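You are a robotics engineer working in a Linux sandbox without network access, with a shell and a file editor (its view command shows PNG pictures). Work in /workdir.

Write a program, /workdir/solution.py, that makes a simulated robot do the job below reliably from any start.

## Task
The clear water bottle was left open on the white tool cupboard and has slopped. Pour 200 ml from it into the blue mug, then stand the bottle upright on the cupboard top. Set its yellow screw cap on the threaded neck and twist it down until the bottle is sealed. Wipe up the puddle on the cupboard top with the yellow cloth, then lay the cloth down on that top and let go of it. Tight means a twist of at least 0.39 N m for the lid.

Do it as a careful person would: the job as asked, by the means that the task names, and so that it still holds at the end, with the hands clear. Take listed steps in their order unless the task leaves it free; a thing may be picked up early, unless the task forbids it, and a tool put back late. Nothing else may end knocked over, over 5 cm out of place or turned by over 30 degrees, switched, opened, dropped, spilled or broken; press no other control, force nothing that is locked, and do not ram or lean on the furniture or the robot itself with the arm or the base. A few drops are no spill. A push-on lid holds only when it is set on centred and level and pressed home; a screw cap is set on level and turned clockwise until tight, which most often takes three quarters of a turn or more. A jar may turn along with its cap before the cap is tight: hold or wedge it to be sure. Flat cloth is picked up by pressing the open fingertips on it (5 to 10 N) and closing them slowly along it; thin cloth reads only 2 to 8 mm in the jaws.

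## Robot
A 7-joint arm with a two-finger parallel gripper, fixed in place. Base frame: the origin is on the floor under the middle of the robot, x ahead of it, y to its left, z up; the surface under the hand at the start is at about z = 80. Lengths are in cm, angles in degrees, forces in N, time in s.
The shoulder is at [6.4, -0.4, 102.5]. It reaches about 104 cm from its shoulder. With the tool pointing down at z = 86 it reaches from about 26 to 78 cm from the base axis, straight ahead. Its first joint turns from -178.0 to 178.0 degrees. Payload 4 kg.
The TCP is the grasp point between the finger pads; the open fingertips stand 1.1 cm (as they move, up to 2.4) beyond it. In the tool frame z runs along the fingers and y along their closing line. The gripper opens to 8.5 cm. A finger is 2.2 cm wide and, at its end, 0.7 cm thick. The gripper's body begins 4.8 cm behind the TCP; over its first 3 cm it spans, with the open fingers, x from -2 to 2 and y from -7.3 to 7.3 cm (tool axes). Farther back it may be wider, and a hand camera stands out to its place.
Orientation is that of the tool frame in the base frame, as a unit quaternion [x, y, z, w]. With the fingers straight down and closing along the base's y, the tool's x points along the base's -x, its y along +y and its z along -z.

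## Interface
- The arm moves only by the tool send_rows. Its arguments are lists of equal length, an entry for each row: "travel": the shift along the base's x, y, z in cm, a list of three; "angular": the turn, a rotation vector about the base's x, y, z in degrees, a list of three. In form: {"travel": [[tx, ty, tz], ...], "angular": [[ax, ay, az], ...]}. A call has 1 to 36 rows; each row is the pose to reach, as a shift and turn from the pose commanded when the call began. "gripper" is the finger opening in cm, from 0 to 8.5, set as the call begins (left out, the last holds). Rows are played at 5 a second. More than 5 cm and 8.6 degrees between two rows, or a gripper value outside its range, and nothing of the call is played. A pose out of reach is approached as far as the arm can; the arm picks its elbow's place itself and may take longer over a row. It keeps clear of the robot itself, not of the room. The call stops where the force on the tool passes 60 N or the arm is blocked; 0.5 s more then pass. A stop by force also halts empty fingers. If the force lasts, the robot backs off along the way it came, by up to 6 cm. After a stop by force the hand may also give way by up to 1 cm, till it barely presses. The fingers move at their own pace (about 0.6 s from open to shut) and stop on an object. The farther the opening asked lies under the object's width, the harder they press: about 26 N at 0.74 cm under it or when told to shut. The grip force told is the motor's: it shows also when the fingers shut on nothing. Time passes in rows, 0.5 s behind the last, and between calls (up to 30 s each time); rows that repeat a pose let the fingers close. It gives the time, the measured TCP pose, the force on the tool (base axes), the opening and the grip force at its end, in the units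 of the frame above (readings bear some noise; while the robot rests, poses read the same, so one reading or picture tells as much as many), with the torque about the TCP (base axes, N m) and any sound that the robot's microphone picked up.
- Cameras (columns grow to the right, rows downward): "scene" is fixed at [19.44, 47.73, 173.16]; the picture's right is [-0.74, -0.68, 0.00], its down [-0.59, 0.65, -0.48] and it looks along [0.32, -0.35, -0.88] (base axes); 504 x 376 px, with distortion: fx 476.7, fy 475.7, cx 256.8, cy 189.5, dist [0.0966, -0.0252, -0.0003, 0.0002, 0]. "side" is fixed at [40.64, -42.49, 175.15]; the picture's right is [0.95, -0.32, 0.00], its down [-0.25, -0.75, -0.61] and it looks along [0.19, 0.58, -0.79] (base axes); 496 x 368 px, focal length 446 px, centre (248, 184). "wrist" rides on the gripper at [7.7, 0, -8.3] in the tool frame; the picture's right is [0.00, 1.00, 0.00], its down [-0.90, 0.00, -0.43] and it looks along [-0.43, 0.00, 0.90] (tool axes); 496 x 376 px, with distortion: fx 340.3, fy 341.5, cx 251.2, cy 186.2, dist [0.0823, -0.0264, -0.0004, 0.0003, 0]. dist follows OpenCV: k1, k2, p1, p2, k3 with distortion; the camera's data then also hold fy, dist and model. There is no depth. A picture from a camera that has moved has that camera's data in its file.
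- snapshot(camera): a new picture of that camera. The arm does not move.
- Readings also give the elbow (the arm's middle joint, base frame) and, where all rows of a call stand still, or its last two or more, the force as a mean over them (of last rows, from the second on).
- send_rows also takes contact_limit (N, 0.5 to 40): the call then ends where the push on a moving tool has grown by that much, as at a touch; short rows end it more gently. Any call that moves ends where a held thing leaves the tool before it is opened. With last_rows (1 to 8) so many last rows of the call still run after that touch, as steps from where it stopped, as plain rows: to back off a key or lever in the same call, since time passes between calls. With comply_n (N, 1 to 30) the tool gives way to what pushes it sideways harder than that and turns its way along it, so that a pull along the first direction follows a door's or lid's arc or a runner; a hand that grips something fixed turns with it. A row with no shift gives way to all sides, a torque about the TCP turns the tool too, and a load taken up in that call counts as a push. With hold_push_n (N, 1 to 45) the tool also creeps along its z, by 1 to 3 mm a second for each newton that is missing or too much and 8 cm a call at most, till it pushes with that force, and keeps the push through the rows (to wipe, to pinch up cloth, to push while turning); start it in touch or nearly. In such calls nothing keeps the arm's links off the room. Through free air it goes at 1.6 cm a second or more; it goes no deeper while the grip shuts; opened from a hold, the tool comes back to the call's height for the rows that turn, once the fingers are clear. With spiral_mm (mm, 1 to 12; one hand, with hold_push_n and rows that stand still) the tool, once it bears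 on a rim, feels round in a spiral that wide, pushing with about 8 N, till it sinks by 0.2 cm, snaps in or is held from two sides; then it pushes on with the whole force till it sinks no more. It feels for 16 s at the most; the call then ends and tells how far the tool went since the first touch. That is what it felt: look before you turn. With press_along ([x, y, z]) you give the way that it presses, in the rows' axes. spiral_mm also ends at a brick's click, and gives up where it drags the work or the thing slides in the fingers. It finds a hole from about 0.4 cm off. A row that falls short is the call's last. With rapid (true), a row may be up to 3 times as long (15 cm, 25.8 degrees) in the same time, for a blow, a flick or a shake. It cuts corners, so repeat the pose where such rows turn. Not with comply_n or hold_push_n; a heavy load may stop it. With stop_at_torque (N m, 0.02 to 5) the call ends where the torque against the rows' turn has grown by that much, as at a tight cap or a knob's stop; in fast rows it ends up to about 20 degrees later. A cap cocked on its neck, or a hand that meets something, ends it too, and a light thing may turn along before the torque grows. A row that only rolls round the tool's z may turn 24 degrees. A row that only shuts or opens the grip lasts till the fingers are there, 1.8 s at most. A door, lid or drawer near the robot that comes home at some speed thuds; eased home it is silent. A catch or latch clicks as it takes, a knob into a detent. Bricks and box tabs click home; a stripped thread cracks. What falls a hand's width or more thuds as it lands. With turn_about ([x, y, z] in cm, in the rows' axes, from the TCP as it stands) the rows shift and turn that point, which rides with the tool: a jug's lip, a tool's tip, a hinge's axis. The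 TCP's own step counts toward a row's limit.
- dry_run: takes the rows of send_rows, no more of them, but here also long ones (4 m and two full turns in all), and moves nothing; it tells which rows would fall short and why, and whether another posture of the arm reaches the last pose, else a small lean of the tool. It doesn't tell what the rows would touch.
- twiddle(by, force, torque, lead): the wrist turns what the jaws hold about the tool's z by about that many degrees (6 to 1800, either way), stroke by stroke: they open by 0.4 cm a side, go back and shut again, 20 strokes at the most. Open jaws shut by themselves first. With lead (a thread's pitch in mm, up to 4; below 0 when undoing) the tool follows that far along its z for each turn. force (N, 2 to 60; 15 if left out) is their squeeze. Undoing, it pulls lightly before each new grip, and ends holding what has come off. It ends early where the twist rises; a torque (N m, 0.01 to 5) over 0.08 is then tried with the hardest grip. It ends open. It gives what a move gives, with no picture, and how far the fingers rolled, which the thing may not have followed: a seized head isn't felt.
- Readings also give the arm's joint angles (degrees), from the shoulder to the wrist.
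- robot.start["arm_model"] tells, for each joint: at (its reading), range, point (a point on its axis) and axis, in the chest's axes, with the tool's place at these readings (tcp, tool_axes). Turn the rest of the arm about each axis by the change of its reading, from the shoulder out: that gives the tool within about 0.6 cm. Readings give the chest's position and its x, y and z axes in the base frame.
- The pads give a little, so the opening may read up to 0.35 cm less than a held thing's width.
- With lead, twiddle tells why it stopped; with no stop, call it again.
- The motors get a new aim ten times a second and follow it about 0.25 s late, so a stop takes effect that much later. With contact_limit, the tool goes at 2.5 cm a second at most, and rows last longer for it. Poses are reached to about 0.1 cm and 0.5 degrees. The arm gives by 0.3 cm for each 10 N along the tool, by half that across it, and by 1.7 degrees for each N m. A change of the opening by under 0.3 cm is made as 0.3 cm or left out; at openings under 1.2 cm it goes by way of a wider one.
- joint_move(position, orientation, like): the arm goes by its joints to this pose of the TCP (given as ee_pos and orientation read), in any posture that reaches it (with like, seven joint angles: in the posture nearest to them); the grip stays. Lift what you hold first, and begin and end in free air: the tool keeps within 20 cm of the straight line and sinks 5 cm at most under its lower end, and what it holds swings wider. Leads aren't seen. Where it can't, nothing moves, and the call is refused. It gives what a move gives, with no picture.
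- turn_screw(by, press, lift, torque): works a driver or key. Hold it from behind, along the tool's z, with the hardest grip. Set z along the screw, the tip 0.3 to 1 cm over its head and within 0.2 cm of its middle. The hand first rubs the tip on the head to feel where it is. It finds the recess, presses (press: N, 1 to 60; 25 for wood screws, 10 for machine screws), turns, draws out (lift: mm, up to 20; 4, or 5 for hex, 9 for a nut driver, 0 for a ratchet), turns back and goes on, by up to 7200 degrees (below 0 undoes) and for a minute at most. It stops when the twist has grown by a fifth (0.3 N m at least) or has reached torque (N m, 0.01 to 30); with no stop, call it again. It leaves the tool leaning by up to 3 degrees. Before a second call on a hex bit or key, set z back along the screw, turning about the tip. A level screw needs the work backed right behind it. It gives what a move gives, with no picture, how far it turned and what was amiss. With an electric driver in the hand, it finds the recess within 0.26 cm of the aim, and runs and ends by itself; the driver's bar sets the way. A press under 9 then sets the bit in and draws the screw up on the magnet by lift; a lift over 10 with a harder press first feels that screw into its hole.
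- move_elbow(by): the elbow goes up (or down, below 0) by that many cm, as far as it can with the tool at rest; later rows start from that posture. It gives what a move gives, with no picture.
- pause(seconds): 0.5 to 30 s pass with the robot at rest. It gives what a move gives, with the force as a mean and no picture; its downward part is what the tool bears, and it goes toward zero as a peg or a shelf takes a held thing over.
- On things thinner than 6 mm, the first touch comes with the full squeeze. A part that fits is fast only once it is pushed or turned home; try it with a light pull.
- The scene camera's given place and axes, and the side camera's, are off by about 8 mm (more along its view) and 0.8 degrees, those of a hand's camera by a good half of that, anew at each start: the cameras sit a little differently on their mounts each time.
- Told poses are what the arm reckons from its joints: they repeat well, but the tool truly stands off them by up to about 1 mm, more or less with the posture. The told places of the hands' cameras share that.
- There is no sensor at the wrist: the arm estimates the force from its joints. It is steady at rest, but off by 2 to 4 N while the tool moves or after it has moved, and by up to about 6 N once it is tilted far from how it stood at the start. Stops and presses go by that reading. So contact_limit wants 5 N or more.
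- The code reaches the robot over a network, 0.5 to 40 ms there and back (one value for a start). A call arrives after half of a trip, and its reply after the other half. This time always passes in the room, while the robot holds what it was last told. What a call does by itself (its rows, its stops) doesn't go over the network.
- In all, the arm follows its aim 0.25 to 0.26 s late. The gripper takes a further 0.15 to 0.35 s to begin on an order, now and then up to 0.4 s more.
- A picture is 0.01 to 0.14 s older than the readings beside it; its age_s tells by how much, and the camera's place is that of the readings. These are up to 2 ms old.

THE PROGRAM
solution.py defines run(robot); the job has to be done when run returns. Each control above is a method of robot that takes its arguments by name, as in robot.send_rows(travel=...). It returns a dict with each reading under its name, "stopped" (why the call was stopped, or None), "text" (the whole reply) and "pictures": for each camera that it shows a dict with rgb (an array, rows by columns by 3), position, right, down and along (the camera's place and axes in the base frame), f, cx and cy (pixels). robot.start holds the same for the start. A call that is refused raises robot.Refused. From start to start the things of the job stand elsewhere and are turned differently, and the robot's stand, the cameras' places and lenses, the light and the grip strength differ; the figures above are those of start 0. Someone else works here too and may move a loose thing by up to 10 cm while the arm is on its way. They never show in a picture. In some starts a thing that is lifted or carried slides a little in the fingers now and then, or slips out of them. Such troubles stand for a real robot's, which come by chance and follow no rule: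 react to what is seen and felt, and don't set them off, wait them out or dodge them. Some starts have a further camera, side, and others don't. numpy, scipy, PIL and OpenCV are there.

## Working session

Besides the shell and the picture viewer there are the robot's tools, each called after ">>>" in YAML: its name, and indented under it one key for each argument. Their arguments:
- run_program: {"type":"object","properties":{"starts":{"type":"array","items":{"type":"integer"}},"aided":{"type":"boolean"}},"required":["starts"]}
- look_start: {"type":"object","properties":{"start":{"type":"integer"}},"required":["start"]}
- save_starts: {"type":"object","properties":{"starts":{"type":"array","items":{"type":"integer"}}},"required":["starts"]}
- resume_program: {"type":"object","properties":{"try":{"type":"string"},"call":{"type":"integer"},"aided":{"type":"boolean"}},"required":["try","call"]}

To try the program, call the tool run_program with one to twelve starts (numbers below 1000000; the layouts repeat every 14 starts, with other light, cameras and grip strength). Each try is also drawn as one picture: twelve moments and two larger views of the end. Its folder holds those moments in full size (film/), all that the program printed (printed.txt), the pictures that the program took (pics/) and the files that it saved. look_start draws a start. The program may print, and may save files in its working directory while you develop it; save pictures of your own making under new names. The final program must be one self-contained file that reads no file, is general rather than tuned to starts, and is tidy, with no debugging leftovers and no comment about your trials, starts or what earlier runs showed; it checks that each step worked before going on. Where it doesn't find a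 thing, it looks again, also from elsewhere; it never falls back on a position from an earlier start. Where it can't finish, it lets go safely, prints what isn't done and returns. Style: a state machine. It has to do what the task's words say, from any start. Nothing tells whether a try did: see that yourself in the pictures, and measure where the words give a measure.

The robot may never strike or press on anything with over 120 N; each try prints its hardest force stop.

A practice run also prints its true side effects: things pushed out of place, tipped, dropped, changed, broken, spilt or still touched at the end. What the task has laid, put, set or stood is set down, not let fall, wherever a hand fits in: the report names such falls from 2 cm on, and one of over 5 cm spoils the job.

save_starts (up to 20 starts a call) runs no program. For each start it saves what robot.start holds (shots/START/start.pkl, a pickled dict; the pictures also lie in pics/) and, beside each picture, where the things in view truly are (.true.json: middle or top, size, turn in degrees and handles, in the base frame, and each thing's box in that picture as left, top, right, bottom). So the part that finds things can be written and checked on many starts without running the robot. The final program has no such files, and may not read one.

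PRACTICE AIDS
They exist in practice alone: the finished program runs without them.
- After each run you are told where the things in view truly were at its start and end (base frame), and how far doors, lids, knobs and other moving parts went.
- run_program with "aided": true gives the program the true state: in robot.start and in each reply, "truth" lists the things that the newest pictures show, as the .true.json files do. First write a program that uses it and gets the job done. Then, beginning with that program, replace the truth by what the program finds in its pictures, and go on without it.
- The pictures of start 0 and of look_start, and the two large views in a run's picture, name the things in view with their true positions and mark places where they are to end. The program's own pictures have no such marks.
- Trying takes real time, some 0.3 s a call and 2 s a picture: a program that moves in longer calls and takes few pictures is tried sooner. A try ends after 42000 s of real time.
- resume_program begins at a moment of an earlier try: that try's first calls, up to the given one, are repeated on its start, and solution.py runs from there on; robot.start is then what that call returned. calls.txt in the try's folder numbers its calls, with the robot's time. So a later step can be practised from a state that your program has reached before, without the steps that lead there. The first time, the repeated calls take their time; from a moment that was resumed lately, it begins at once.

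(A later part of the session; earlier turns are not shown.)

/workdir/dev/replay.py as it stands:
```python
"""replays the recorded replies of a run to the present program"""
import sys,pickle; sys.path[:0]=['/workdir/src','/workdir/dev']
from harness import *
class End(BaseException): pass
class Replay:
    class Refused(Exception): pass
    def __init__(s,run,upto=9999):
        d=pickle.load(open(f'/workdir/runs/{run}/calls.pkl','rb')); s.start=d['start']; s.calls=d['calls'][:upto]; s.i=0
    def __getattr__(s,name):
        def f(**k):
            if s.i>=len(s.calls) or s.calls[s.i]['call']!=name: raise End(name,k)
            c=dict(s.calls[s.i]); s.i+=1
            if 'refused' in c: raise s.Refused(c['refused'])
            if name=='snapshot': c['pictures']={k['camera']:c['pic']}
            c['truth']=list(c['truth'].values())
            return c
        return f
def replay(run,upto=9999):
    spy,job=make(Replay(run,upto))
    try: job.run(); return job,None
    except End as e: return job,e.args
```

```bash
cd /workdir; cat src/p4_job.py
```

```text
from p3_eyes import *


# ------------------------------------------------------------------ planning

CARRY_HEIGHT = 1.8  # of the bottle's foot
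CAP_OPENING = 5.0
LEANS = 0, 10, 20, 30, 38  # of the tool from straight down, for more reach
HAND_CAMERA = 7.7, 0.0, -8.3  # in the tool frame
PAST_CAP = 2.2  # what lies so far aside shows just beside a cap in the fingers
QUARTER_TURN = 40.0, 130.0  # the tool's pitch at its start and at its end
PAD_CORNERS = -0.75, 0.5  # tool x of the cap's middle in the first and in the second of them
CLOTH_OPENING = 6.5
WEDGE_TILT = 40.0
WEDGE_TWIST = 36.0

Stroke = namedtuple("Stroke", "heading lean span")
Wedge = namedtuple("Wedge", "grip stood tilting away slide")


def bottle_balls(tool, foot, heights=(3, 7, 11, 13, 17, 20.5)):
    """Balls round the upright bottle, in the frame of the tool that holds it."""
    return np.array([[*tool.to_local(foot + h * UP), np.interp(h, [13, 19], [BOTTLE_RADIUS, 1.6])] for h in heights])


def cap_grip(under, heading, lean, tip_height):
    """Tool pose with the pads on a cap, given the middle of the cap's underside."""
    axes = pointing(heading, 90 - lean)
    off_middle = 0.45 * np.sin(np.radians(lean)) * axes[:, 0]
    return Pose(under + tip_height * UP - fingertip(2 * CAP_RADIUS) * axes[:, 2] + off_middle, axes)


def corner_grip(middle, heading, pitch, across):
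    """Tool pose with the cap's middle just inside the pads' ends, so far across them."""
    axes = pointing(heading, pitch)
    return Pose(middle - axes @ [across, 0, fingertip(2 * CAP_RADIUS) - 0.35], axes)


def turning_over(spot, heading):
    """Three paths: a quarter turn that stands the cap on its edge, the open hand's way back, and a quarter turn
    that lays it down. The cap sits in that corner of the pads which is lowest when it lies flat."""
    pitches, flat, on_edge, lifted = np.linspace(*QUARTER_TURN, 13), CAP_HEIGHT / 2, CAP_RADIUS + 0.05, 2.8

    def quarter_turn(across, before, after):
        stages = [(before, pitches[0]), *((lifted, pitch) for pitch in pitches), (after, pitches[-1])]
        return [corner_grip(at_height(spot, height), heading, pitch, across) for height, pitch in stages]

    back = [corner_grip(at_height(spot, on_edge), heading, pitch, across)
            for pitch, across in zip(pitches[::-1], np.linspace(*PAD_CORNERS, len(pitches)))]
    return quarter_turn(PAD_CORNERS[0], flat, on_edge), back, quarter_turn(PAD_CORNERS[1], on_edge, flat + 0.2)


def sighting(foot, axes, aside=5.0):
    """Tool pose from which the hand camera sees the bottle's neck, so far aside from the fingers' line."""
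    return Pose(at_height(foot, RING_HEIGHT + 0.2) - axes @ [aside, 0, 8.8], axes)


def tips_at(point, height, heading, lean, opening=0.0):
    """Tool pose with the fingertips' lower edge that high over a point."""
    axes = pointing(heading, 90 - lean)
    return Pose(at_height(point, height + 1.1 * np.sin(np.radians(lean))) - fingertip(opening) * axes[:, 2], axes)


class Moves:
    """Chooses how each step is done, for the room as it is and the arm as it stands."""

    def __init__(self, arm, kinematics, room):
        self.arm, self.kinematics, self.room = arm, kinematics, room
        self.planner = Planner(kinematics, room)
        self.rate = self.planner.rate
        self.grip_pitch, self.grip_height = 0.0, GRASP_HEIGHT  # of the hand on the bottle

    def view(self, camera_pose, target, distance, turn, pitch, roll):
        """A place to look at a point from, turned about so far left of straight at the wall."""
        def plan(more_turn, more_pitch, farther):
            heading, reach = self.room.ahead + turn + more_turn, distance + farther
            if not self.room.in_sight(target - reach * direction(heading, pitch + more_pitch), target):
                return None
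            found = self.rate([camera_pose(target, heading, pitch + more_pitch, reach, roll)], 8.5,
                              penalty=abs(more_turn) / 90 + abs(more_pitch) / 30 + abs(farther) / 20)
            return found and found._replace(cost=found.cost + np.abs(found.joints - self.arm.joints).max() / 300)

        return best(plan(*option) for option in product(range(-60, 61, 15), (-16, -8, 0, 8, 16), (-6, 0, 6, 12)))

    # The bottle, held by its body

    def grasp(self):
        def plan(turn, pitch, opening):
            grasp = Pose(at_height(self.room.places["bottle"], GRASP_HEIGHT), pointing(self.room.ahead + turn, pitch))
            return self.rate(dense([grasp.backed(9).moved(11 * UP), grasp.backed(5.5), grasp]), opening, ("bottle",),
                             penalty=abs(turn + 15) / 300 + (pitch - 10) / 40 + (8.5 - opening) / 2,
                             detail=(pitch, opening))

        return best(plan(*option) for option in product(range(-88, 73, 8), (10, 18, 26), (8.5, 7.5)))

    def bottle_pose(self, foot, heading):
        """Tool pose with the upright bottle in the hand."""
        return Pose(foot + self.grip_height * UP, pointing(heading, self.grip_pitch))

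    def pour_pose(self, heading, side, tilt):
        """Tool pose with the bottle tilted to one side and its lip led over the mug."""
        towards = direction(heading + 90 * side)
        short = np.interp(tilt, [0, 55, 72], [11.5, 2.0, 0.8])
        height = np.interp(tilt, [0, 30, 60, 75, 82, 90, 100],
                           [BOTTLE_HEIGHT + CARRY_HEIGHT, 21.2, 15.7, 13.1, 12.1, 11.2, 10.6])
        for_camera = np.interp(tilt, [60, 85], [0, (self.grip_pitch - 10) / 14])  # it passes the mug's rim
        lip = at_height(self.room.places["mug"] - short * towards, height + for_camera)
        upright = self.bottle_pose(lip - BOTTLE_HEIGHT * UP - LIP_RADIUS * towards, heading)
        return upright.turned(np.cross(UP, towards), tilt, lip)

    def _with_bottle(self, path, skip=(), **options):
        load = bottle_balls(self.arm.pose, self.arm.pose.p - self.grip_height * UP)
        return self.rate(path, self.arm.width, skip, load, (self.arm.bend,), **options)

    def _carry(self, goal):
        """The way for the upright bottle to a pose: direct, or round by the open part of the top."""
        here = self.arm.pose
        ways = [[]] + [[Pose(self.room.point(u, v, here.height), axes)] for axes in (goal.R, here.R)
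                       for u, v in ((-20, 4), (-20, -3), (-30, -3), (-14, -10))]
        plans = []
        for way in ways:
            plans.append(self._with_bottle(dense([here, *way, goal]), penalty=0.2 * len(way), detail=[*way, goal]))
            if plans[0] and plans[0].cost < 0.4:
                break
        return best(plans)

    def pour(self):
        plans = []
        for turn, side in product(range(-80, 81, 10), (1, -1)):
            heading = self.room.ahead + turn
            tilting = [self.pour_pose(heading, side, tilt) for tilt in np.linspace(0, 98, 11)]
            over_handle = max(0.0, -direction(heading + 90 * side) @ direction(self.room.handle)) ** 6
            penalty = 0.3 * over_handle + abs(turn + 20) / 300
            hand = self.rate(tilting, self.arm.width, bends=(self.arm.bend,))
            tip = hand and self._with_bottle(tilting, ("mug",), penalty=penalty + hand.cost / 2)
            way = tip and self._carry(tilting[0])
            plans.append(way and way._replace(cost=way.cost + tip.cost, detail=(way.detail, heading, side)))
        return best(plans)

    def stand(self):
        """Where to stand the bottle: well off the cloth, near the corner, in easy reach and with room for the hand."""
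        room = self.room

        def drawback(spot):
            elbow_room = room.distance(at_height(spot, 25), ("top", *room.places))
            return (apart(spot, room.point(CABINET_LEFT - 12, WALL - 12)) / 30
                    + max(0, 4.5 - room.free_radius(spot)) / 2 + max(0, 6.5 - room.gap_to("cloth", spot)) / 5
                    + max(0, apart(spot, self.kinematics.shoulder) - 61) / 25 + max(0, 12 - elbow_room) / 5
                    + max(0, 15 - apart(spot, room.places["cap"])) / 4)

        spots = [room.point(u, v) for u, v in product(np.arange(-34, 20, 1.0), np.arange(-15, 16, 1.0))]
        spots = [spot for spot in spots if room.gap_to("cloth", spot) > 5.4 and room.free_radius(spot) > 3.3]
        chosen = None
        for cost, spot in sorted(((drawback(spot), spot) for spot in spots), key=itemgetter(0))[::2]:
            if chosen and cost > chosen.cost - 0.25:
                break
            for heading in room.ahead + np.arange(-75, 61, 15):
                down = self.bottle_pose(spot, heading)
                leave = self.rate(dense([down, down.backed(6), down.backed(9).moved(11 * UP)]), 8.5,
                                  bends=(self.arm.bend,))
                way = leave and self._carry(down.moved(CARRY_HEIGHT * UP))
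                turn = np.linalg.norm(turn_between(self.arm.pose.R, down.R))
                chosen = best([chosen, way and leave._replace(cost=cost + way.cost + leave.cost + turn / 400,
                                                              detail=way.detail)])
        return chosen

    # The cap

    def _hides(self, tool, point):
        """A penalty if the hand camera would see a yellow thing at that point against the cloth."""
        ray = point - tool.to_base(HAND_CAMERA)
        return np.clip(1 - self.room.gap_to("cloth", point + ray * (TOP - point[2]) / ray[2]) / 4, 0, 1)

    def _stroke(self, lean):
        """The best stroke for running the cap down with the tool leaning so far."""
        under = at_height(self.room.places["bottle"], CAP_SEAT + 0.2)

        def plan(turn, span):
            stroke = Stroke(self.room.ahead + turn + span / 2, lean, span)
            grip = cap_grip(under, stroke.heading, lean, 0.25)
            hover = sighting(under, grip.R, PAST_CAP)
            path = [hover, grip.moved(3 * UP), grip, *arc(grip, -UP, span, under, 15)]
            return self.rate(path, CAP_OPENING, ("bottle", "cap"), bends=(1,), detail=stroke,
                             penalty=(110 - span) / 150 + lean / 20 + self._hides(hover, under))

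        return best(plan(*option) for option in product(range(-180, 180, 10), (110, 80, 55)))

    def thread(self):
        return best(self._stroke(lean) for lean in LEANS)

    def _cloth_under_cap(self):
        """How much higher the fingers have to stay on the cap, to keep off the cloth."""
        return CLOTH_HEIGHT * self.room.on_cloth(self.room.places["cap"], 3.5)

    def pick_cap(self):
        """Picks the cap up so that the hand can also set it on and run it down."""
        plans = []
        for lean in LEANS:
            stroke = self._stroke(lean)
            for turn in range(-180, 180, 20) if stroke else ():
                grip = cap_grip(self.room.places["cap"], stroke.detail.heading + turn, lean,
                                0.2 + 1.1 * np.sin(np.radians(lean)) + self._cloth_under_cap())
                high = grip.raised_to(stroke.path[0].height)
                path = dense([grip.moved(6.5 * UP), grip, high, stroke.path[0]])
                plans.append(self.rate(path, CAP_OPENING, ("cap",), bends=(1,), penalty=stroke.cost + abs(turn) / 900,
                                       detail=(grip, high, stroke.detail)))
            if best(plans) and best(plans).cost < (lean + 10) / 20:
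                break
        return best(plans)

    def turn_over(self):
        """Takes the cap from aslant, and turns it over where the top is free."""
        room, headings = self.room, range(0, 360, 15)
        middle = at_height(room.places["cap"], CAP_HEIGHT / 2 + self._cloth_under_cap())
        rate = partial(self.rate, opening=CAP_OPENING, skip=("cap",))

        def taking(heading):
            grip = corner_grip(middle, heading, QUARTER_TURN[0], PAD_CORNERS[0])
            return rate(dense([grip.moved(-6.5 * grip.R[:, 2]), grip]), detail=grip)

        def turning(spot, heading):
            first, back, second = turning_over(spot, heading)
            return rate([first[0], *first[1:-1:3], first[-1], second[0], second[-1]], detail=(first, back, second),
                        penalty=apart(spot, middle) / 40 + max(0, 7 - room.free_radius(spot, ("cap",))) / 4)

        def both(take, turn):
            grip, (first, back, second) = take.detail, turn.detail
            first = [*through([grip, grip.moved(2 * UP), first[1]]), *first[2:]]
            return rate([*take.path, *first, *back, *second], detail=(grip, first, back, second),
                        penalty=take.cost + turn.cost + len(first) / 25)

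        spots = [room.point(u, v) for u, v in product(range(-32, 15, 3), range(-14, 15, 3))]
        spots = [spot for spot in spots if room.free_radius(spot, ("cap",)) > 4]
        turns = sorted(filter(None, (turning(*option) for option in product(spots, headings))), key=itemgetter(0))
        return best(both(take, turn) for take, turn in product(filter(None, map(taking, headings)), turns[:20]))

    def wedge(self):
        """Plans the grip on the cap and the way into the corner, with the twist at its end."""
        room, foot = self.room, self.room.places["bottle"]
        under = at_height(foot, CAP_SEAT)
        plans = []
        for skew, slide in product((0, -8, 8, -16, 16), (4, 7, 10, 13, 16)):
            inwards = room.ahead - 45 + skew
            away = -direction(inwards)
            pivot = room.point(CABINET_LEFT - 2.8, WALL - 2.2) + FOOT_RADIUS * np.cos(np.radians(WEDGE_TILT)) * away
            start = pivot + (slide - FOOT_RADIUS) * away
            track = np.linspace(pivot + 2 * away, start, 6)
            if min(room.free_radius(point, ("bottle",)) for point in track) < 3.2:
                continue
            # A cap that merely lies on the neck shows by coming down beside it.
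            carrying = apart(start, foot) / 30 + 1.5 * (apart(start, foot) < 3.4)
            for lean, turn in product(LEANS, (0, -15, 15)):
                grip = cap_grip(under, inwards + WEDGE_TWIST / 2 + turn, lean, 0.1)
                stood = grip.moved(start - foot)
                tilting = arc(stood, np.cross(UP, away), WEDGE_TILT, start + FOOT_RADIUS * away, 2.5)
                wedged = tilting[-1].moved(-slide * away)
                axis = direction(inwards, 90 - WEDGE_TILT)
                path = (dense([sighting(foot, grip.R), grip.moved(3 * UP), grip, stood])
                        + tilting[3::4] + through([tilting[-1], wedged])
                        + arc(wedged, axis, WEDGE_TWIST, wedged.to_base(grip.to_local(under)), 12))
                plans.append(self.rate(path, 4.0, ("bottle",), bottle_balls(grip, foot, (6, 10, 13)),
                                       penalty=lean / 20 + abs(skew) / 20 + abs(turn) / 40 + carrying,
                                       detail=Wedge(grip, stood, tilting, away, slide)))
        return best(plans)

    # The cloth

    def pinch(self):
        def plan(turn, lean):
            pinch = tips_at(self.room.place_of("cloth"), 0.5, self.room.ahead + turn, lean, CLOTH_OPENING)
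            return self.rate(dense([pinch.moved(18 * UP), pinch]), CLOTH_OPENING, bends=(1,),
                             penalty=lean / 20 + abs(turn + 90) / 200)

        return best(plan(*option) for option in product(range(-150, 91, 15), (0, 10, 20)))

    def _lanes(self):
        """Ends of the strokes that cover the puddle, kept off the things beside it."""
        room = self.room
        local = room.frame.to_local(room.outlines["puddle"])
        low, high = local.min(0), local.max(0)
        ends = []
        for lane, v in enumerate(np.linspace(low[1] + 0.6, high[1] - 0.6, int((high[1] - low[1]) / 3) + 2)):
            points = [room.point(u, v) for u in np.arange(low[0] - 3.5, high[0] + 1.5, 0.5)]
            points = [point for point in points if room.free_radius(point, ("puddle", "cloth")) > 5.8]
            ends += [points[0], points[-1]][::(-1) ** lane] if points else []
        return ends

    def wipe(self):
        here, ends = self.arm.pose, self._lanes()

        def plan(turn, lean):
            poses = [tips_at(end, 1.7, self.room.ahead + turn, lean) for end in ends]
            above = poses[0].moved(-12 * self.room.frame.R[:, 0]).raised_to(here.height)
            return self.rate(dense([here, above, *poses]), 0.7, bends=(self.arm.bend,),
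                             penalty=lean / 30 + abs(turn + 90) / 200, detail=(above, poses))

        return best(plan(*option) for option in product(range(-150, 31, 15), (0, 10, 20, 30, 40))) if ends else None
```

```bash
cd /workdir; cat src/p1_core.py
```

```text
"""Pour 200 ml into the mug, seal the bottle and wipe up the puddle.

The job is a state machine (class Job). Each state looks, plans, acts, checks
the outcome and names the next state. Lengths are in cm, angles in degrees.

The bottle is too light to resist the twist that seals it. So once the cap is
run down, the hand tilts the bottle by its cap and wedges its foot into the
corner between the wall and the parts cabinet for the last part of the turn.
"""
from collections import Counter, namedtuple
from contextlib import suppress
from functools import cached_property, partial
from itertools import product
from operator import itemgetter

import cv2
import numpy as np
from scipy.ndimage import map_coordinates
from scipy.optimize import least_squares
from scipy.spatial.transform import Rotation

UP = np.array([0.0, 0.0, 1.0])
TOP = 80.0  # height of the cupboard top
LEAN_BACK = 16.0  # of the upper arm at most, because of the mast behind it

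# The furniture, from the middle of the top: u to the right, v to the wall, h up.
HALF_WIDTH, HALF_DEPTH, WALL = 40.0, 20.0, 21.1
CABINET_LEFT, CABINET_RIGHT, CABINET_FRONT, CABINET_HEIGHT = -5.0, 35.0, 3.25, 29.2

# The things of the job.
BOTTLE_HEIGHT, BOTTLE_RADIUS, FOOT_RADIUS, LIP_RADIUS = 21.3, 3.05, 2.5, 1.1
BORE_HEIGHTS = [0.3, 0.9, 13.8, 15.1, 17.0, 18.6, 19.2, BOTTLE_HEIGHT]
BORE_RADII = [2.55, 3.03, 3.03, 2.55, 1.83, 1.23, 1.12, 1.1]  # of the bottle's inside at those heights
RING_HEIGHT, RING_RADIUS = 19.6, 1.55  # of the yellow ring round its neck
GRASP_HEIGHT = 10.5  # of the TCP on the bottle
CAP_HEIGHT, CAP_RADIUS = 1.3, 1.6
CAP_SEAT = 20.4  # height of the cap's lower edge once it is screwed down
MUG_HEIGHT, MUG_RADIUS, MUG_BORE, MUG_FLOOR = 9.5, 3.85, 3.3, 0.4
TAPE_HEIGHT, TAPE_RADIUS = 2.5, 5.6
CLOTH_HEIGHT = 0.5

TARGET_ML = 200.0
USUAL_FILL = 370.0, 30.0  # ml in an opened bottle, and the doubt of that
TIGHT_NM = 0.39


class Stuck(Exception):
    """The job cannot go on."""


# ------------------------------------------------------------------ geometry

def unit(vector):
    return np.asarray(vector, float) / np.linalg.norm(vector)


def rotation(axis, degrees):
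    """Rotation matrix about an axis; a stack of them for several angles."""
    return Rotation.from_rotvec(np.multiply.outer(np.radians(degrees), unit(axis))).as_matrix()


def turn_between(first, second):
    """Rotation vector, in degrees, that takes one set of axes to another."""
    return Rotation.from_matrix(second @ first.T).as_rotvec(degrees=True)


def direction(heading, pitch=0.0):
    """Unit vector with a heading about the vertical and a pitch below level."""
    heading, pitch = np.radians([heading, pitch])
    return np.array([np.cos(heading) * np.cos(pitch), np.sin(heading) * np.cos(pitch), -np.sin(pitch)])


def heading_of(vector):
    return np.degrees(np.arctan2(vector[1], vector[0]))


def pointing(heading, pitch):
    """Axes with z along that direction and x, the camera's side, on top."""
    x, z = direction(heading, pitch - 90), direction(heading, pitch)
    return np.column_stack([x, np.cross(z, x), z])


def at_height(point, height):
    """The point above or below this one at a height over the cupboard top."""
    return np.array([point[0], point[1], TOP + height])


def apart(first, second):
    """Level distance between two points."""
    return np.hypot(first[0] - second[0], first[1] - second[1])


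def circle(centre, radius, count=48):
    angle = np.linspace(0, 2 * np.pi, count, endpoint=False)
    return centre + radius * np.column_stack([np.cos(angle), np.sin(angle), 0 * angle])


def cylinder(foot, radius, high, low=0.0):
    """Points on both rims of an upright cylinder."""
    return np.vstack([circle(at_height(foot, height), radius) for height in (low, high)])


def area_of(outline):
    return cv2.contourArea(outline[:, :2].astype(np.float32))


def middle_of(outline):
    moments = cv2.moments(outline[:, :2].astype(np.float32))
    return np.array([moments["m10"] / moments["m00"], moments["m01"] / moments["m00"], TOP])


class Pose(namedtuple("Pose", "p R")):
    """A place and a set of axes in the base frame."""

    def moved(self, shift):
        return Pose(self.p + shift, self.R)

    def turned(self, axis, degrees, about):
        turn = rotation(axis, degrees)
        return Pose(about + turn @ (self.p - about), turn @ self.R)

    def backed(self, distance):
        """The pose drawn back along the level part of its z."""
        return self.moved(-distance * direction(heading_of(self.R[:, 2])))

    def raised_to(self, height):
        return Pose(at_height(self.p, height), self.R)

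    @property
    def height(self):
        return self.p[2] - TOP

    def to_base(self, points):
        return np.asarray(points, float) @ self.R.T + self.p

    def to_local(self, points):
        return (np.asarray(points, float) - self.p) @ self.R


def through(poses, step=3.0, turn_step=7.5):
    """Rows that lead from the first pose through the others in bounded steps."""
    rows = []
    for start, goal in zip(poses, poses[1:]):
        shift, turn = goal.p - start.p, turn_between(start.R, goal.R)
        count = int(np.ceil(max(np.linalg.norm(shift) / step, np.linalg.norm(turn) / turn_step, 1)))
        parts = np.arange(1, count + 1) / count
        turns = Rotation.from_rotvec(np.outer(parts, turn), degrees=True).as_matrix()
        rows += [Pose(start.p + part * shift, each @ start.R) for part, each in zip(parts, turns)]
    return rows


def dense(poses):
    return [poses[0], *through(poses)]


def arc(pose, axis, degrees, about, step=7.5):
    """Rows that turn a pose about an axis through a point."""
    count = int(np.ceil(abs(degrees) / step))
    return [pose.turned(axis, degrees * i / count, about) for i in range(1, count + 1)]


# ------------------------------------------------------- the arm and the room

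class Kinematics:
    """The arm's joints, both ways; the inverse keeps the elbow up."""

    def __init__(self, start):
        model = start["arm_model"]
        chest = Pose(np.array(start["chest position"]), np.array(start["chest axes"]).T)
        self.limits = np.array(model["range"])
        self.at = np.array(model["at"])
        self.points = chest.to_base(model["point"])
        self.axes = np.array(model["axis"]) @ chest.R.T
        self.tool = Pose(chest.to_base(model["tcp"]), chest.R @ np.array(model["tool_axes"]).T)
        (tcp,), (self.straight,), (points,) = self.forward(np.zeros((1, 7)))
        self.shoulder = np.array([*points[0, :2], points[1, 2]])
        self.upper, self.fore, self.hand = np.diff([points[1, 2], points[3, 2], points[5, 2], tcp[2]])

    def forward(self, joints):
        """TCP, tool axes and the joints' places for each row of joint angles."""
        axes, shift, points = np.eye(3), np.zeros((len(joints), 3)), []
        for point, axis, change in zip(self.points, self.axes, (joints - self.at).T):
            points.append(axes @ point + shift)
            axes = axes @ rotation(axis, change)
            shift = points[-1] - axes @ point
        return axes @ self.tool.p + shift, axes @ self.tool.R, np.stack(points, 1)

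    def pose(self, joints):
        (tcp,), (axes,), _ = self.forward(joints[None])
        return Pose(tcp, axes)

    def inverse(self, path, bend):
        """Joint angles along a path, with the wrist bent one way (1) or the other (-1)."""
        axes = np.array([pose.R for pose in path])
        x, y, z = (np.array([pose.p for pose in path]) - self.hand * axes[:, :, 2] - self.shoulder).T
        out, swing = np.hypot(x, y), np.arctan2(y, x)
        cosine = (out * out + z * z - self.upper ** 2 - self.fore ** 2) / (2 * self.upper * self.fore)
        elbow = np.arccos(np.clip(cosine, -1, 1))
        lift = np.arctan2(out, z) - np.arctan2(self.fore * np.sin(elbow), self.upper + self.fore * np.cos(elbow))
        forearm = Rotation.from_euler("ZY", np.column_stack([swing, lift + elbow])).as_matrix()
        wrist = forearm.transpose(0, 2, 1) @ axes @ self.straight.T
        twist = np.unwrap(-np.arctan2(bend * wrist[:, 1, 2], bend * wrist[:, 0, 2]))
        roll = np.unwrap(-np.arctan2(bend * wrist[:, 2, 1], -bend * wrist[:, 2, 0]))
        flex = bend * np.arccos(np.clip(wrist[:, 2, 2], -1, 1))
        return np.degrees(np.column_stack([swing, lift, 0 * swing, elbow, twist, flex, roll]))


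def fingertip(opening):
    """How far the fingertips stand beyond the TCP."""
    return np.interp(opening, [0, 3.2, 5.2, 6.5, 8.5], [2.4, 2.3, 2.05, 1.75, 1.1])


def hand_balls(opening):
    """Balls (x, y, z, radius in the tool frame) round the fingers, and round the rest of the hand."""
    half, tip = opening / 2, fingertip(opening)
    fingers = [(x, side * (half + 0.35), tip - 0.4, 0.45) for x in (-0.7, 0.7) for side in (-1, 1)]
    fingers += [(0, side * (half + 0.7), tip - 3.3, 1.2) for side in (-1, 1)]
    body = [(0, side * (3.3 + 0.45 * half), -6.0, 2.1) for side in (-1, 1)]
    body += [(0, 0, z, 4.4) for z in (-9.5, -14, -19, -25, -31)]
    body += [(8.4, 0, -10.2, 2.9), (5.5, 2.2, -19, 3.2), (5.5, -2.2, -19, 3.2)]
    return np.array(fingers), np.array(body)


class Room:
    """Where the cupboard stands and where the things on it were last seen."""

    def __init__(self):
        self.frame = None
        self.places = {}  # name -> middle of the thing's foot
        self.handle = None  # heading of the mug's handle
        self.cap_lies_open = False  # whether it has fallen with its open side up
        self.outlines = {}  # name -> polygon on the top, for the cloth and the puddle

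    @property
    def ahead(self):
        """Heading towards the wall."""
        return heading_of(self.frame.R[:, 1])

    def point(self, u, v, h=0.0):
        return self.frame.to_base([u, v, h])

    def place_of(self, name):
        """Where a thing was last seen, or None."""
        return middle_of(self.outlines[name]) if name in self.outlines else self.places.get(name)

    def on_top(self, point, margin=0.0):
        u, v, _ = self.frame.to_local(point)
        return min(HALF_WIDTH - abs(u), HALF_DEPTH - abs(v)) > margin

    def cylinders(self):
        """The standing things as (name, foot, radius, height)."""
        sizes = dict(bottle=[(BOTTLE_RADIUS, 15.0), (1.9, BOTTLE_HEIGHT + 0.5)], cap=[(CAP_RADIUS, CAP_HEIGHT)],
                     mug=[(MUG_RADIUS, MUG_HEIGHT)], tape=[(TAPE_RADIUS, TAPE_HEIGHT)])
        found = [(name, foot, *size) for name, foot in self.places.items() for size in sizes[name]]
        if "mug" in self.places and self.handle is not None:
            found += [("mug", self.places["mug"] + out * direction(self.handle), 1.3, height)
                      for out, height in ((4.8, 8.7), (6.6, 7.8))]
        return found

    def distance(self, points, skip=()):
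        """Distance from each point to the nearest obstacle that is not skipped."""
        local = self.frame.to_local(points)
        nearest = WALL - local[..., 1]
        boxes = [("top", (-HALF_WIDTH, -HALF_DEPTH - 2, -TOP), (HALF_WIDTH, WALL, 0)),
                 ("cabinet", (CABINET_LEFT, CABINET_FRONT, 0), (CABINET_RIGHT, WALL, CABINET_HEIGHT)),
                 ("handles", (CABINET_LEFT + 2, CABINET_FRONT - 1.6, 4), (CABINET_RIGHT, WALL, CABINET_HEIGHT - 3)),
                 ("brackets", (CABINET_LEFT + 3, WALL - 9, 0), (CABINET_RIGHT, WALL, CABINET_HEIGHT + 9)),
                 ("peg rail", (-58, WALL - 10, 60.5), (-5, WALL, 70))]
        for name, low, high in boxes:
            if name not in skip:
                beyond = np.maximum(np.maximum(low - local, local - high), 0)
                nearest = np.minimum(nearest, np.linalg.norm(beyond, axis=-1))
        for name, foot, radius, height in self.cylinders():
            if name not in skip:
                offset = points - foot
                out = np.maximum(np.linalg.norm(offset[..., :2], axis=-1) - radius, 0)
                nearest = np.minimum(nearest, np.hypot(out, np.maximum(offset[..., 2] - height, 0)))
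        return nearest

    def gap_to(self, name, point):
        """Level distance from a point to the cloth or the puddle; below 0 over it."""
        return -cv2.pointPolygonTest(self.outlines[name][:, :2].astype(np.float32), (point[0], point[1]), True)

    def on_cloth(self, point, margin=0.0):
        return self.gap_to("cloth", point) < margin

    def free_radius(self, point, skip=()):
        """Radius of the bare, dry patch of the top round a point."""
        u, v, _ = self.frame.to_local(point)
        gaps = [HALF_WIDTH - abs(u), HALF_DEPTH - abs(v), self.distance(at_height(point, 1.0), ("top", *skip))]
        return min(gaps + [self.gap_to(name, point) for name in self.outlines if name not in skip])

    def bottle_may_lean(self):
        """Whether the bottle's neck is where it would be with one side of the foot on the cloth."""
        return -1.0 < self.gap_to("cloth", self.places["bottle"]) < 4.7

    def in_sight(self, eye, target):
        """Whether the furniture leaves the line between two points free."""
        line = eye + np.outer(np.linspace(0, 0.93, 40), target - eye)
        return self.distance(line, ("top", "brackets", *self.places)).min() > 0


Plan = namedtuple("Plan", "cost joints path detail")


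class Planner:
    """Rates paths of the tool by their room to the obstacles and to the joints' limits."""

    def __init__(self, kinematics, room):
        self.kinematics, self.room = kinematics, room

    def clearances(self, joints, opening, skip=(), load=None):
        """Least distance to the room of the fingers with their load, and of the rest."""
        tcp, axes, points = self.kinematics.forward(joints)

        def gap(balls, ignored):
            centres = tcp[:, None] + balls[:, :3] @ axes.transpose(0, 2, 1)
            return (self.room.distance(centres, ignored) - balls[:, 3]).min()

        fingers, body = hand_balls(opening)
        if load is not None:
            fingers = np.vstack([fingers, load])
        forearm = np.stack([points[:, 5] + part * (points[:, 3] - points[:, 5]) for part in (0.3, 0.6, 1)], 1)
        rest = min(gap(body, skip), self.room.distance(forearm).min() - 5.3)
        return gap(fingers, ("top", *skip)), rest

    def rate(self, path, opening, skip=(), load=None, bends=(1, -1), penalty=0.0, detail=None):
        """The path as a Plan with its better wrist bend, or None if it cannot be driven."""
        plans = []
        for bend in bends:
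            joints = self.kinematics.inverse(path, bend)
            low, high = self.kinematics.limits.T
            spare = np.minimum(joints - low, high - joints).min(0)
            slack = [*((spare - [5, 5, 5, 5, 15, 5, 15]) / [20, 15, 20, 15, 40, 15, 40]),
                     (joints[:, 1].min() + LEAN_BACK) / 8, (joints[:, 3].min() - 18) / 20,
                     (np.abs(joints[:, 5]).min() - 10) / 20]
            if min(slack) > 0:
                fingers, rest = self.clearances(joints, opening, skip, load)
                slack += [fingers / 1.5, (rest - 0.3) / 2.5]
            if min(slack) > 0:
                shortfall = np.maximum(1 - np.array(slack), 0)
                cost = (shortfall ** 2).sum() + (shortfall[-2:] ** 4).sum() * 3 + np.abs(joints[0, 4]) / 900
                plans.append(Plan(cost + penalty, joints[0], path, detail))
        return best(plans)

    def joint_route(self, start, goal, opening):
        """Postures between which the joints can run straight, with the arm drawn in where needed."""
        def drawn_in(joints, lift, elbow):
            return np.array([joints[0], lift, 0, elbow, *joints[4:]])

        def room_on(route):
            joints = np.vstack([np.linspace(a, b, 25) for a, b in zip(route, route[1:])])
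            lowest = self.kinematics.forward(joints)[0][:, 2].min() - TOP
            return min(*self.clearances(joints, opening), lowest - 3.0)

        routes = [[start, goal]]
        for arm in product((-10, 0, 10, 20, 30, 40), (70, 85, 100, 115, 130)):
            routes += [[start, drawn_in(start + part * (goal - start), *arm), goal] for part in (0.3, 0.5, 0.7)]
            routes += [[start, drawn_in(start, *arm), drawn_in(goal, *arm), goal]]
        routes.sort(key=lambda route: np.abs(np.diff(route, axis=0)[:, :4]).sum() + 10 * len(route))
        wanted = min(3.0, 0.8 * room_on([start, start]), 0.8 * room_on([goal, goal]))
        route = next((route for route in routes if room_on(route) >= wanted), None) or max(routes, key=room_on)
        if room_on(route) < min(wanted, 0.5) - 0.3:
            raise Stuck("the arm finds no free way")
        return [each for a, b in zip(route, route[1:]) for each in self._legs(a, b)]

    def _legs(self, start, goal):
        """Splits a joint move until the tool keeps near its straight line in each part."""
        tcp = self.kinematics.forward(np.linspace(start, goal, 15))[0]
        bulge = np.linalg.norm(tcp - np.linspace(tcp[0], tcp[-1], 15), axis=1).max()
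        if bulge < 12 and tcp[:, 2].min() > min(tcp[0, 2], tcp[-1, 2]) - 2.5:
            return [goal]
        middle = (start + goal) / 2
        return self._legs(start, middle) + self._legs(middle, goal)


def best(plans):
    return min((plan for plan in plans if plan), key=lambda plan: plan.cost, default=None)


class Arm:
    """The robot's controls in terms of poses, and its latest readings."""

    def __init__(self, robot):
        self.robot = robot
        self._note(robot.start)

    def _note(self, reply):
        self.pose = Pose(np.array(reply["ee_pos"], float), Rotation.from_quat(reply["orientation"]).as_matrix())
        self.joints = np.array(reply["joint angles"], float)
        self.force = np.array(reply.get("mean force", reply["force"]), float)
        self.torque = np.array(reply["wrist_torque"], float)
        self.width, self.squeeze = reply["grip_width"], reply["grasp_force"]
        self.time, self.stopped = reply["time"], reply["stopped"]

    @property
    def bend(self):
        return 1 if self.joints[5] >= 0 else -1

    def play(self, path, **options):
        """Plays the poses as rows; False if the robot stopped on the way."""
        rows = through([self.pose, *path], 4.0, 8.0)
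        calls = int(np.ceil(len(rows) / 36))
        for index in np.array_split(np.arange(len(rows)), calls):
            self._note(self.robot.send_rows(
                travel=[(rows[i].p - self.pose.p).tolist() for i in index],
                angular=[turn_between(self.pose.R, rows[i].R).tolist() for i in index], **options))
            if self.stopped:
                return False
        return True

    def move(self, *goals, step=2.5, **options):
        """Goes straight through the poses; False if the robot stopped on the way."""
        return self.play(through([self.pose, *goals], step), **options)

    def settle_at(self, goal, within=0.12):
        """Takes out what is left between the tool and a pose nearby."""
        if np.linalg.norm(goal.p - self.pose.p) > within:
            self.play([goal, goal])

    def touch(self, shift, limit=6.0, step=0.25):
        """Goes by that shift at most; True if it met something."""
        return not self.move(self.pose.moved(shift), step=step, contact_limit=limit)

    def press(self, newtons, along, path=None, rows=6, **options):
        """Pushes that hard along a direction, standing still or following a path."""
        return self.play(path or [self.pose] * rows, hold_push_n=newtons, press_along=along.tolist(), **options)

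    def grip(self, opening, rows=4):
        self.play([self.pose] * rows, gripper=opening)

    def rest(self, seconds=0.5):
        self._note(self.robot.pause(seconds=seconds))

    def swing(self, pose, joints):
        """Goes to a pose by the joints, in the posture given."""
        self._note(self.robot.joint_move(position=pose.p.tolist(), like=joints.tolist(),
                                         orientation=Rotation.from_matrix(pose.R).as_quat().tolist()))
        if not self.stopped and np.linalg.norm(pose.p - self.pose.p) > 0.3:
            self.rest()
        return not self.stopped
```

```bash
cd /workdir; cat dev/exp_drop.py; cat dev/drop.json; cat dev/hybrid.py; ls runs | tail -12; ls dev
```

```text
"""drops the cap on purpose a few times, and lets the job recover"""
from hybrid import *
import json
def run(robot):
    C=json.load(open('/workdir/dev/drop.json'))
    spy,job=make(Hybrid(C['run'],C['n'],robot)); arm,room=job.arm,job.room
    job.VISITS=40; drops=list(C['drops']); set_cap=job.set_cap
    def dropping():
        if not drops: return set_cap if C.get('go_on') else None
        u,v,h=drops.pop(0); goal=Pose(room.point(u,v,h+2.1),arm.pose.R)
        low=goal.moved(-8*UP); arm.move(goal.raised_to(arm.pose.height),low); arm.play(through([low,goal.turned(goal.R[:,1],C.get("spin",0),goal.p)],2),gripper=3.5); arm.grip(2.5); LOG.append('   dropped at %s'%([u,v,h],))
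        return job.put_cap_back
    dropping.__name__='dropping'; job.set_cap=dropping
    if C.get('go_on'):
        def again():
            if not drops: job.set_cap=set_cap
            return dropping()
        again.__name__='dropping'; job.set_cap=again
    try: job.run()
    finally:
        finish(spy,job); print(' / '.join(l.split(' #')[0] for l in LOG if not l.startswith(' ')))
{"run":"056_start1034","n":149,"spin":15,"drops":[[-4,-5,20],[-10,-1,22],[-18,-3,15],[-4,-6,22],[-17,-6,22],[-6,-4,24]]}
"""replays the first calls of a run, then goes on with the live robot (for resume_program)"""
from replay import *
class Hybrid:
    def __init__(s,run,n,live):
        s.rep=Replay(run,n); s.live=live; s.start=s.rep.start; s.Refused=live.Refused; s.rep.Refused=live.Refused; s.n=n
    def __getattr__(s,name):
        return getattr(s.rep if s.rep.i<s.n else s.live,name)
052_start52
052_start55
053_start1022
053_start1024
053_start1025
053_start1028
053_start1033
053_start1034
054_start1034
055_start1034
056_start1034
057_start1034
__pycache__
build.py
calls.py
corner.py
corner2.py
drop.json
ed.py
exp1.py
exp10.py
exp11.py
exp12.py
exp13.py
exp14.py
exp15.py
exp16.py
exp2.py
exp3.py
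exp4.py
exp5.py
exp6.py
exp7.py
exp8.py
exp9.py
exp_cal.py
exp_drop.py
exp_hook.py
exp_hop.py
exp_leak.py
exp_pour.py
exp_rub.py
exp_slip.py
exp_tw.py
fur.py
harness.py
hybrid.py
k1.py
lay.py
lib.py
m1.py
mont.py
pics.py
pics2.py
rect.py
replay.py
sheet.py
stage1.py
stage_cap.py
t_capup.py
t_dbg.py
t_false.py
t_fill.py
t_fill0.py
t_fits.py
t_fix.py
t_flow.py
t_flow2.py
t_flow3.py
t_flow4.py
t_flow5.py
t_flow6.py
t_flow7.py
t_fur.py
t_marks.py
t_meter.py
t_mug.py
t_mug2.py
t_over.py
t_plan.py
t_pud.py
t_pud2.py
t_ring.py
t_ring2.py
t_setcap.py
t_setcap2.py
t_skew.py
t_tilt2.py
t_tilts.py
t_top.py
t_twist.py
t_twist2.py
use.sh
```

```bash
cd /workdir; cat dev/harness.py; cat dev/stage1.py; tail -60 runs/057*/log.txt
```

```text
"""dev wrapper: logs the states, compares with the truth; never part of the solution"""
import sys,time,pickle,os; sys.path[:0]=['/workdir/src','/workdir/dev']
import p5_job as J
from p5_job import *
np.set_printoptions(precision=2,suppress=True,linewidth=220)
LOG=[]
class Spy:
    def __init__(s,robot):
        s.r=robot; s.start=robot.start; s.Refused=robot.Refused; s.truth={}; s.n=0; s.t0=time.time(); s.calls=[]; s.see(robot.start); s.job=None; s.state=''
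    def see(s,r):
        for t in r.get('truth',[]): s.truth[t['name']]=t
    def __getattr__(s,name):
        def f(**k):
            s.n+=1
            if s.n>900: raise RuntimeError('budget')
            try: r=getattr(s.r,name)(**k)
            except s.Refused as e:
                s.calls.append(dict(n=s.n,call=name,state=s.state,args=k,refused=str(e),truth={})); LOG.append('   ! %d %s refused: %s %s'%(s.n,name,e,np.round(k.get('like',0)))); raise
            s.see(r)
            e={x:r[x] for x in r if x not in('pictures','text','truth','arm_model')}; e.update(n=s.n,call=name,state=s.state,args=k,truth=dict(s.truth))
            if name=='snapshot': e['pic']=r['pictures'][k['camera']]; e['ee']=s.last; 
            if 'ee_pos' in r: s.last=(r['ee_pos'],r['orientation'],r['grip_width'])
            s.calls.append(e)
            if r.get('sound') or (r.get('stopped') and 'changed by as much' not in r['stopped']): LOG.append('   ! %d %s %s %s'%(s.n,name,r.get('stopped'),r.get('sound')))
            return r
        return f
NAMES={'bottle':'water bottle','cap':'lid','mug':'mug','tape':'masking tape'}
def true_place(spy,n):
    t=spy.truth.get(NAMES[n])
    if t is None: return None
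    p=np.array(t['centre'],float)
    return p-1.9*direction(t['yaw']) if n=='mug' else p
def rel(spy):
    l,b=spy.truth['lid'],spy.truth['water bottle']; ax=unit(np.array(l['centre'])-b['centre']); xs=[]
    for t in (l,b):
        h=direction(t['yaw']); xs.append(unit(h-UP*(h@ax)/ax[2]))
    return np.degrees(np.arctan2(np.cross(xs[0],xs[1])@ax,xs[0]@xs[1]))
def errors(job):
    spy=job.arm.robot; out=[]
    if not spy.truth or job.room.frame is None: return ''
    for n,p in job.room.places.items():
        t=true_place(spy,n)
        if t is not None: out.append('%s %.2f'%(n,apart(p,t)))
    st=spy.state
    if st in('pour','check_mug'): out.append('ML %.0f left %.0f'%(job.in_mug,job.fill[0]))
    if st in('save_bottle','stand_bottle','take_bottle','cap_is_on'): out.append('tilt %s grip %.1f'%(spy.truth['water bottle'].get('tilt'),job.moves.grip_height))
    if st in('set_cap','thread_cap','tighten_cap','twist_in_corner','check_top') and 'lid' in spy.truth: out.append('REL %.1f lid z %.1f'%(rel(spy),spy.truth['lid']['centre'][2]))
    if job.held=='bottle' and st in('take_bottle','pour'): out.append('inhand %s'%job.arm.pose.to_local(spy.truth['water bottle']['centre']))
    return ' '.join(out)
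def make(robot,quiet=False):
    spy=Spy(robot); job=Job(spy); spy.job=job
    for n in ['survey','take_bottle','pour','stand_bottle','check_mug','take_cap','set_cap','thread_cap','tighten_cap','take_cloth','wipe','lay_cloth','check_top','check_puddle','put_cap_back','look_round','save_bottle','cap_is_on','regrip_cap','cap_came_off','turn_cap_over','look_for_cap','twist_in_corner']:
        if hasattr(job,n):
            def wrap(fn,n=n):
                def g():
                    spy.state=n; n0=spy.n; t0=time.process_time()
                    try: return fn()
                    except Exception:
                        import traceback; LOG.append('   '+traceback.format_exc()); raise
                    finally: LOG.append('%s #%d-%d t=%.0f cpu=%.0f | %s'%(n,n0+1,spy.n,job.arm.time,time.process_time()-t0,errors(job)))
                g.__name__=n; return g
            setattr(job,n,wrap(getattr(job,n)))
    mo=job.meter_out
    def meter_out(flow,*a):
        r=mo(flow,*a); LOG.append('   flow poured %.0f fill %.0f'%(flow.poured,flow.poured+flow.remaining)); return r
    job.meter_out=meter_out
    tw=job.twist
    def twist(*a):
        r=tw(*a); LOG.append('   twist %.2f squeeze %.0f'%(r,job.arm.squeeze)); return r
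    job.twist=twist
    return spy,job
def finish(spy,job):
    st={k:v for k,v in spy.start.items()}
    pickle.dump(dict(start=st,calls=spy.calls),open('calls.pkl','wb'))
    open('log.txt','w').write('\n'.join(LOG)+'\n')
from harness import *
def run(robot):
    spy,job=make(robot)
    try: job.run()
    finally:
        finish(spy,job); print(' / '.join(l.split(' #')[0] for l in LOG if not l.startswith(' ')))
survey #1-8 t=17 cpu=3 | cap 0.26 mug 0.40 bottle 0.20 tape 0.30
take_bottle #9-15 t=32 cpu=0 | cap 0.27 mug 0.35 tape 0.29 tilt 0 grip 12.0 inhand [-1.45  0.05  0.39]
save_bottle #16-21 t=39 cpu=0 | cap 0.27 mug 0.35 tape 0.29 bottle 0.24 tilt 0 grip 12.0
take_bottle #22-30 t=48 cpu=0 | cap 0.27 mug 0.36 tape 0.30 tilt 0 grip 10.5 inhand [ 0.18 -0.01 -0.01]
   flow poured 174 fill 402
pour #31-49 t=72 cpu=1 | cap 0.27 mug 0.36 tape 0.30 ML 174 left 228 inhand [-0.12 -0.01  0.08]
stand_bottle #50-57 t=83 cpu=0 | cap 0.27 mug 0.36 tape 0.30 bottle 0.18 tilt 0 grip 10.5
check_mug #58-64 t=92 cpu=1 | cap 0.25 mug 0.33 tape 0.25 bottle 0.19 ML 187 left 228
take_bottle #65-75 t=110 cpu=0 | cap 0.25 mug 0.33 tape 0.26 tilt 0 grip 10.5 inhand [ 0.09 -0.01  0.05]
   flow poured 16 fill 214
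pour #76-97 t=135 cpu=1 | cap 0.25 mug 0.33 tape 0.26 ML 203 left 198 inhand [-0.06 -0.    0.02]
stand_bottle #98-103 t=144 cpu=0 | cap 0.25 mug 0.33 tape 0.26 bottle 0.25 tilt 0 grip 10.5
check_mug #104-108 t=154 cpu=1 | cap 0.24 mug 0.33 tape 0.24 bottle 0.25 ML 212 left 198
take_cap #109-116 t=181 cpu=0 | mug 0.32 tape 0.20 bottle 0.24
   dropped at [-4, -5, 20]
put_cap_back #120-119 t=186 cpu=0 | mug 0.32 tape 0.20 bottle 0.24
look_for_cap #120-124 t=194 cpu=0 | mug 0.32 tape 0.20 bottle 0.24 cap 0.09
take_cap #125-131 t=206 cpu=0 | mug 0.31 tape 0.20 bottle 0.24
   dropped at [-10, -1, 22]
put_cap_back #135-134 t=210 cpu=0 | mug 0.31 tape 0.20 bottle 0.24
look_for_cap #135-139 t=217 cpu=0 | mug 0.31 tape 0.20 bottle 0.24 cap 0.06
take_cap #140-146 t=227 cpu=0 | mug 0.31 tape 0.21 bottle 0.23
   dropped at [-18, -3, 15]
put_cap_back #150-149 t=233 cpu=0 | mug 0.31 tape 0.21 bottle 0.23
look_for_cap #150-154 t=249 cpu=0 | mug 0.31 tape 0.21 bottle 0.23 cap 14.33
take_cap #155-154 t=249 cpu=0 | mug 0.31 tape 0.21 bottle 0.23 cap 14.33
turn_cap_over #155-167 t=287 cpu=2 | mug 0.30 tape 0.20 bottle 0.20 cap 4.31
look_for_cap #168-172 t=295 cpu=0 | mug 0.30 tape 0.20 bottle 0.20 cap 0.16
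take_cap #173-179 t=306 cpu=0 | mug 0.30 tape 0.21 bottle 0.20
   dropped at [-4, -6, 22]
put_cap_back #183-182 t=311 cpu=0 | mug 0.30 tape 0.21 bottle 0.20
look_for_cap #183-187 t=319 cpu=0 | mug 0.30 tape 0.21 bottle 0.20 cap 1.71
take_cap #188-187 t=319 cpu=0 | mug 0.30 tape 0.21 bottle 0.20 cap 1.71
turn_cap_over #188-198 t=350 cpu=2 | mug 0.29 tape 0.20 bottle 0.19 cap 0.73
look_for_cap #199-203 t=358 cpu=0 | mug 0.29 tape 0.20 bottle 0.19 cap 1.47
take_cap #204-203 t=358 cpu=0 | mug 0.29 tape 0.20 bottle 0.19 cap 1.47
turn_cap_over #204-214 t=390 cpu=2 | mug 0.28 tape 0.19 bottle 0.17 cap 2.29
look_for_cap #215-219 t=398 cpu=0 | mug 0.28 tape 0.19 bottle 0.17 cap 0.11
take_cap #220-226 t=408 cpu=0 | mug 0.28 tape 0.20 bottle 0.16
   dropped at [-17, -6, 22]
put_cap_back #230-229 t=414 cpu=0 | mug 0.28 tape 0.20 bottle 0.16
   Traceback (most recent call last):
  File "/workdir/dev/harness.py", line 57, in g
    try: return fn()
                ~~^^
  File "/workdir/src/p5_job.py", line 364, in look_for_cap
    self.search("cap")
    ~~~~~~~~~~~^^^^^^^
  File "/workdir/src/p5_job.py", line 97, in search
    raise Stuck(f"the {name} is nowhere to be seen")
p1_core.Stuck: the cap is nowhere to be seen

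look_for_cap #230-246 t=449 cpu=2 | mug 0.29 tape 0.16 bottle 0.15 cap 7.55
```

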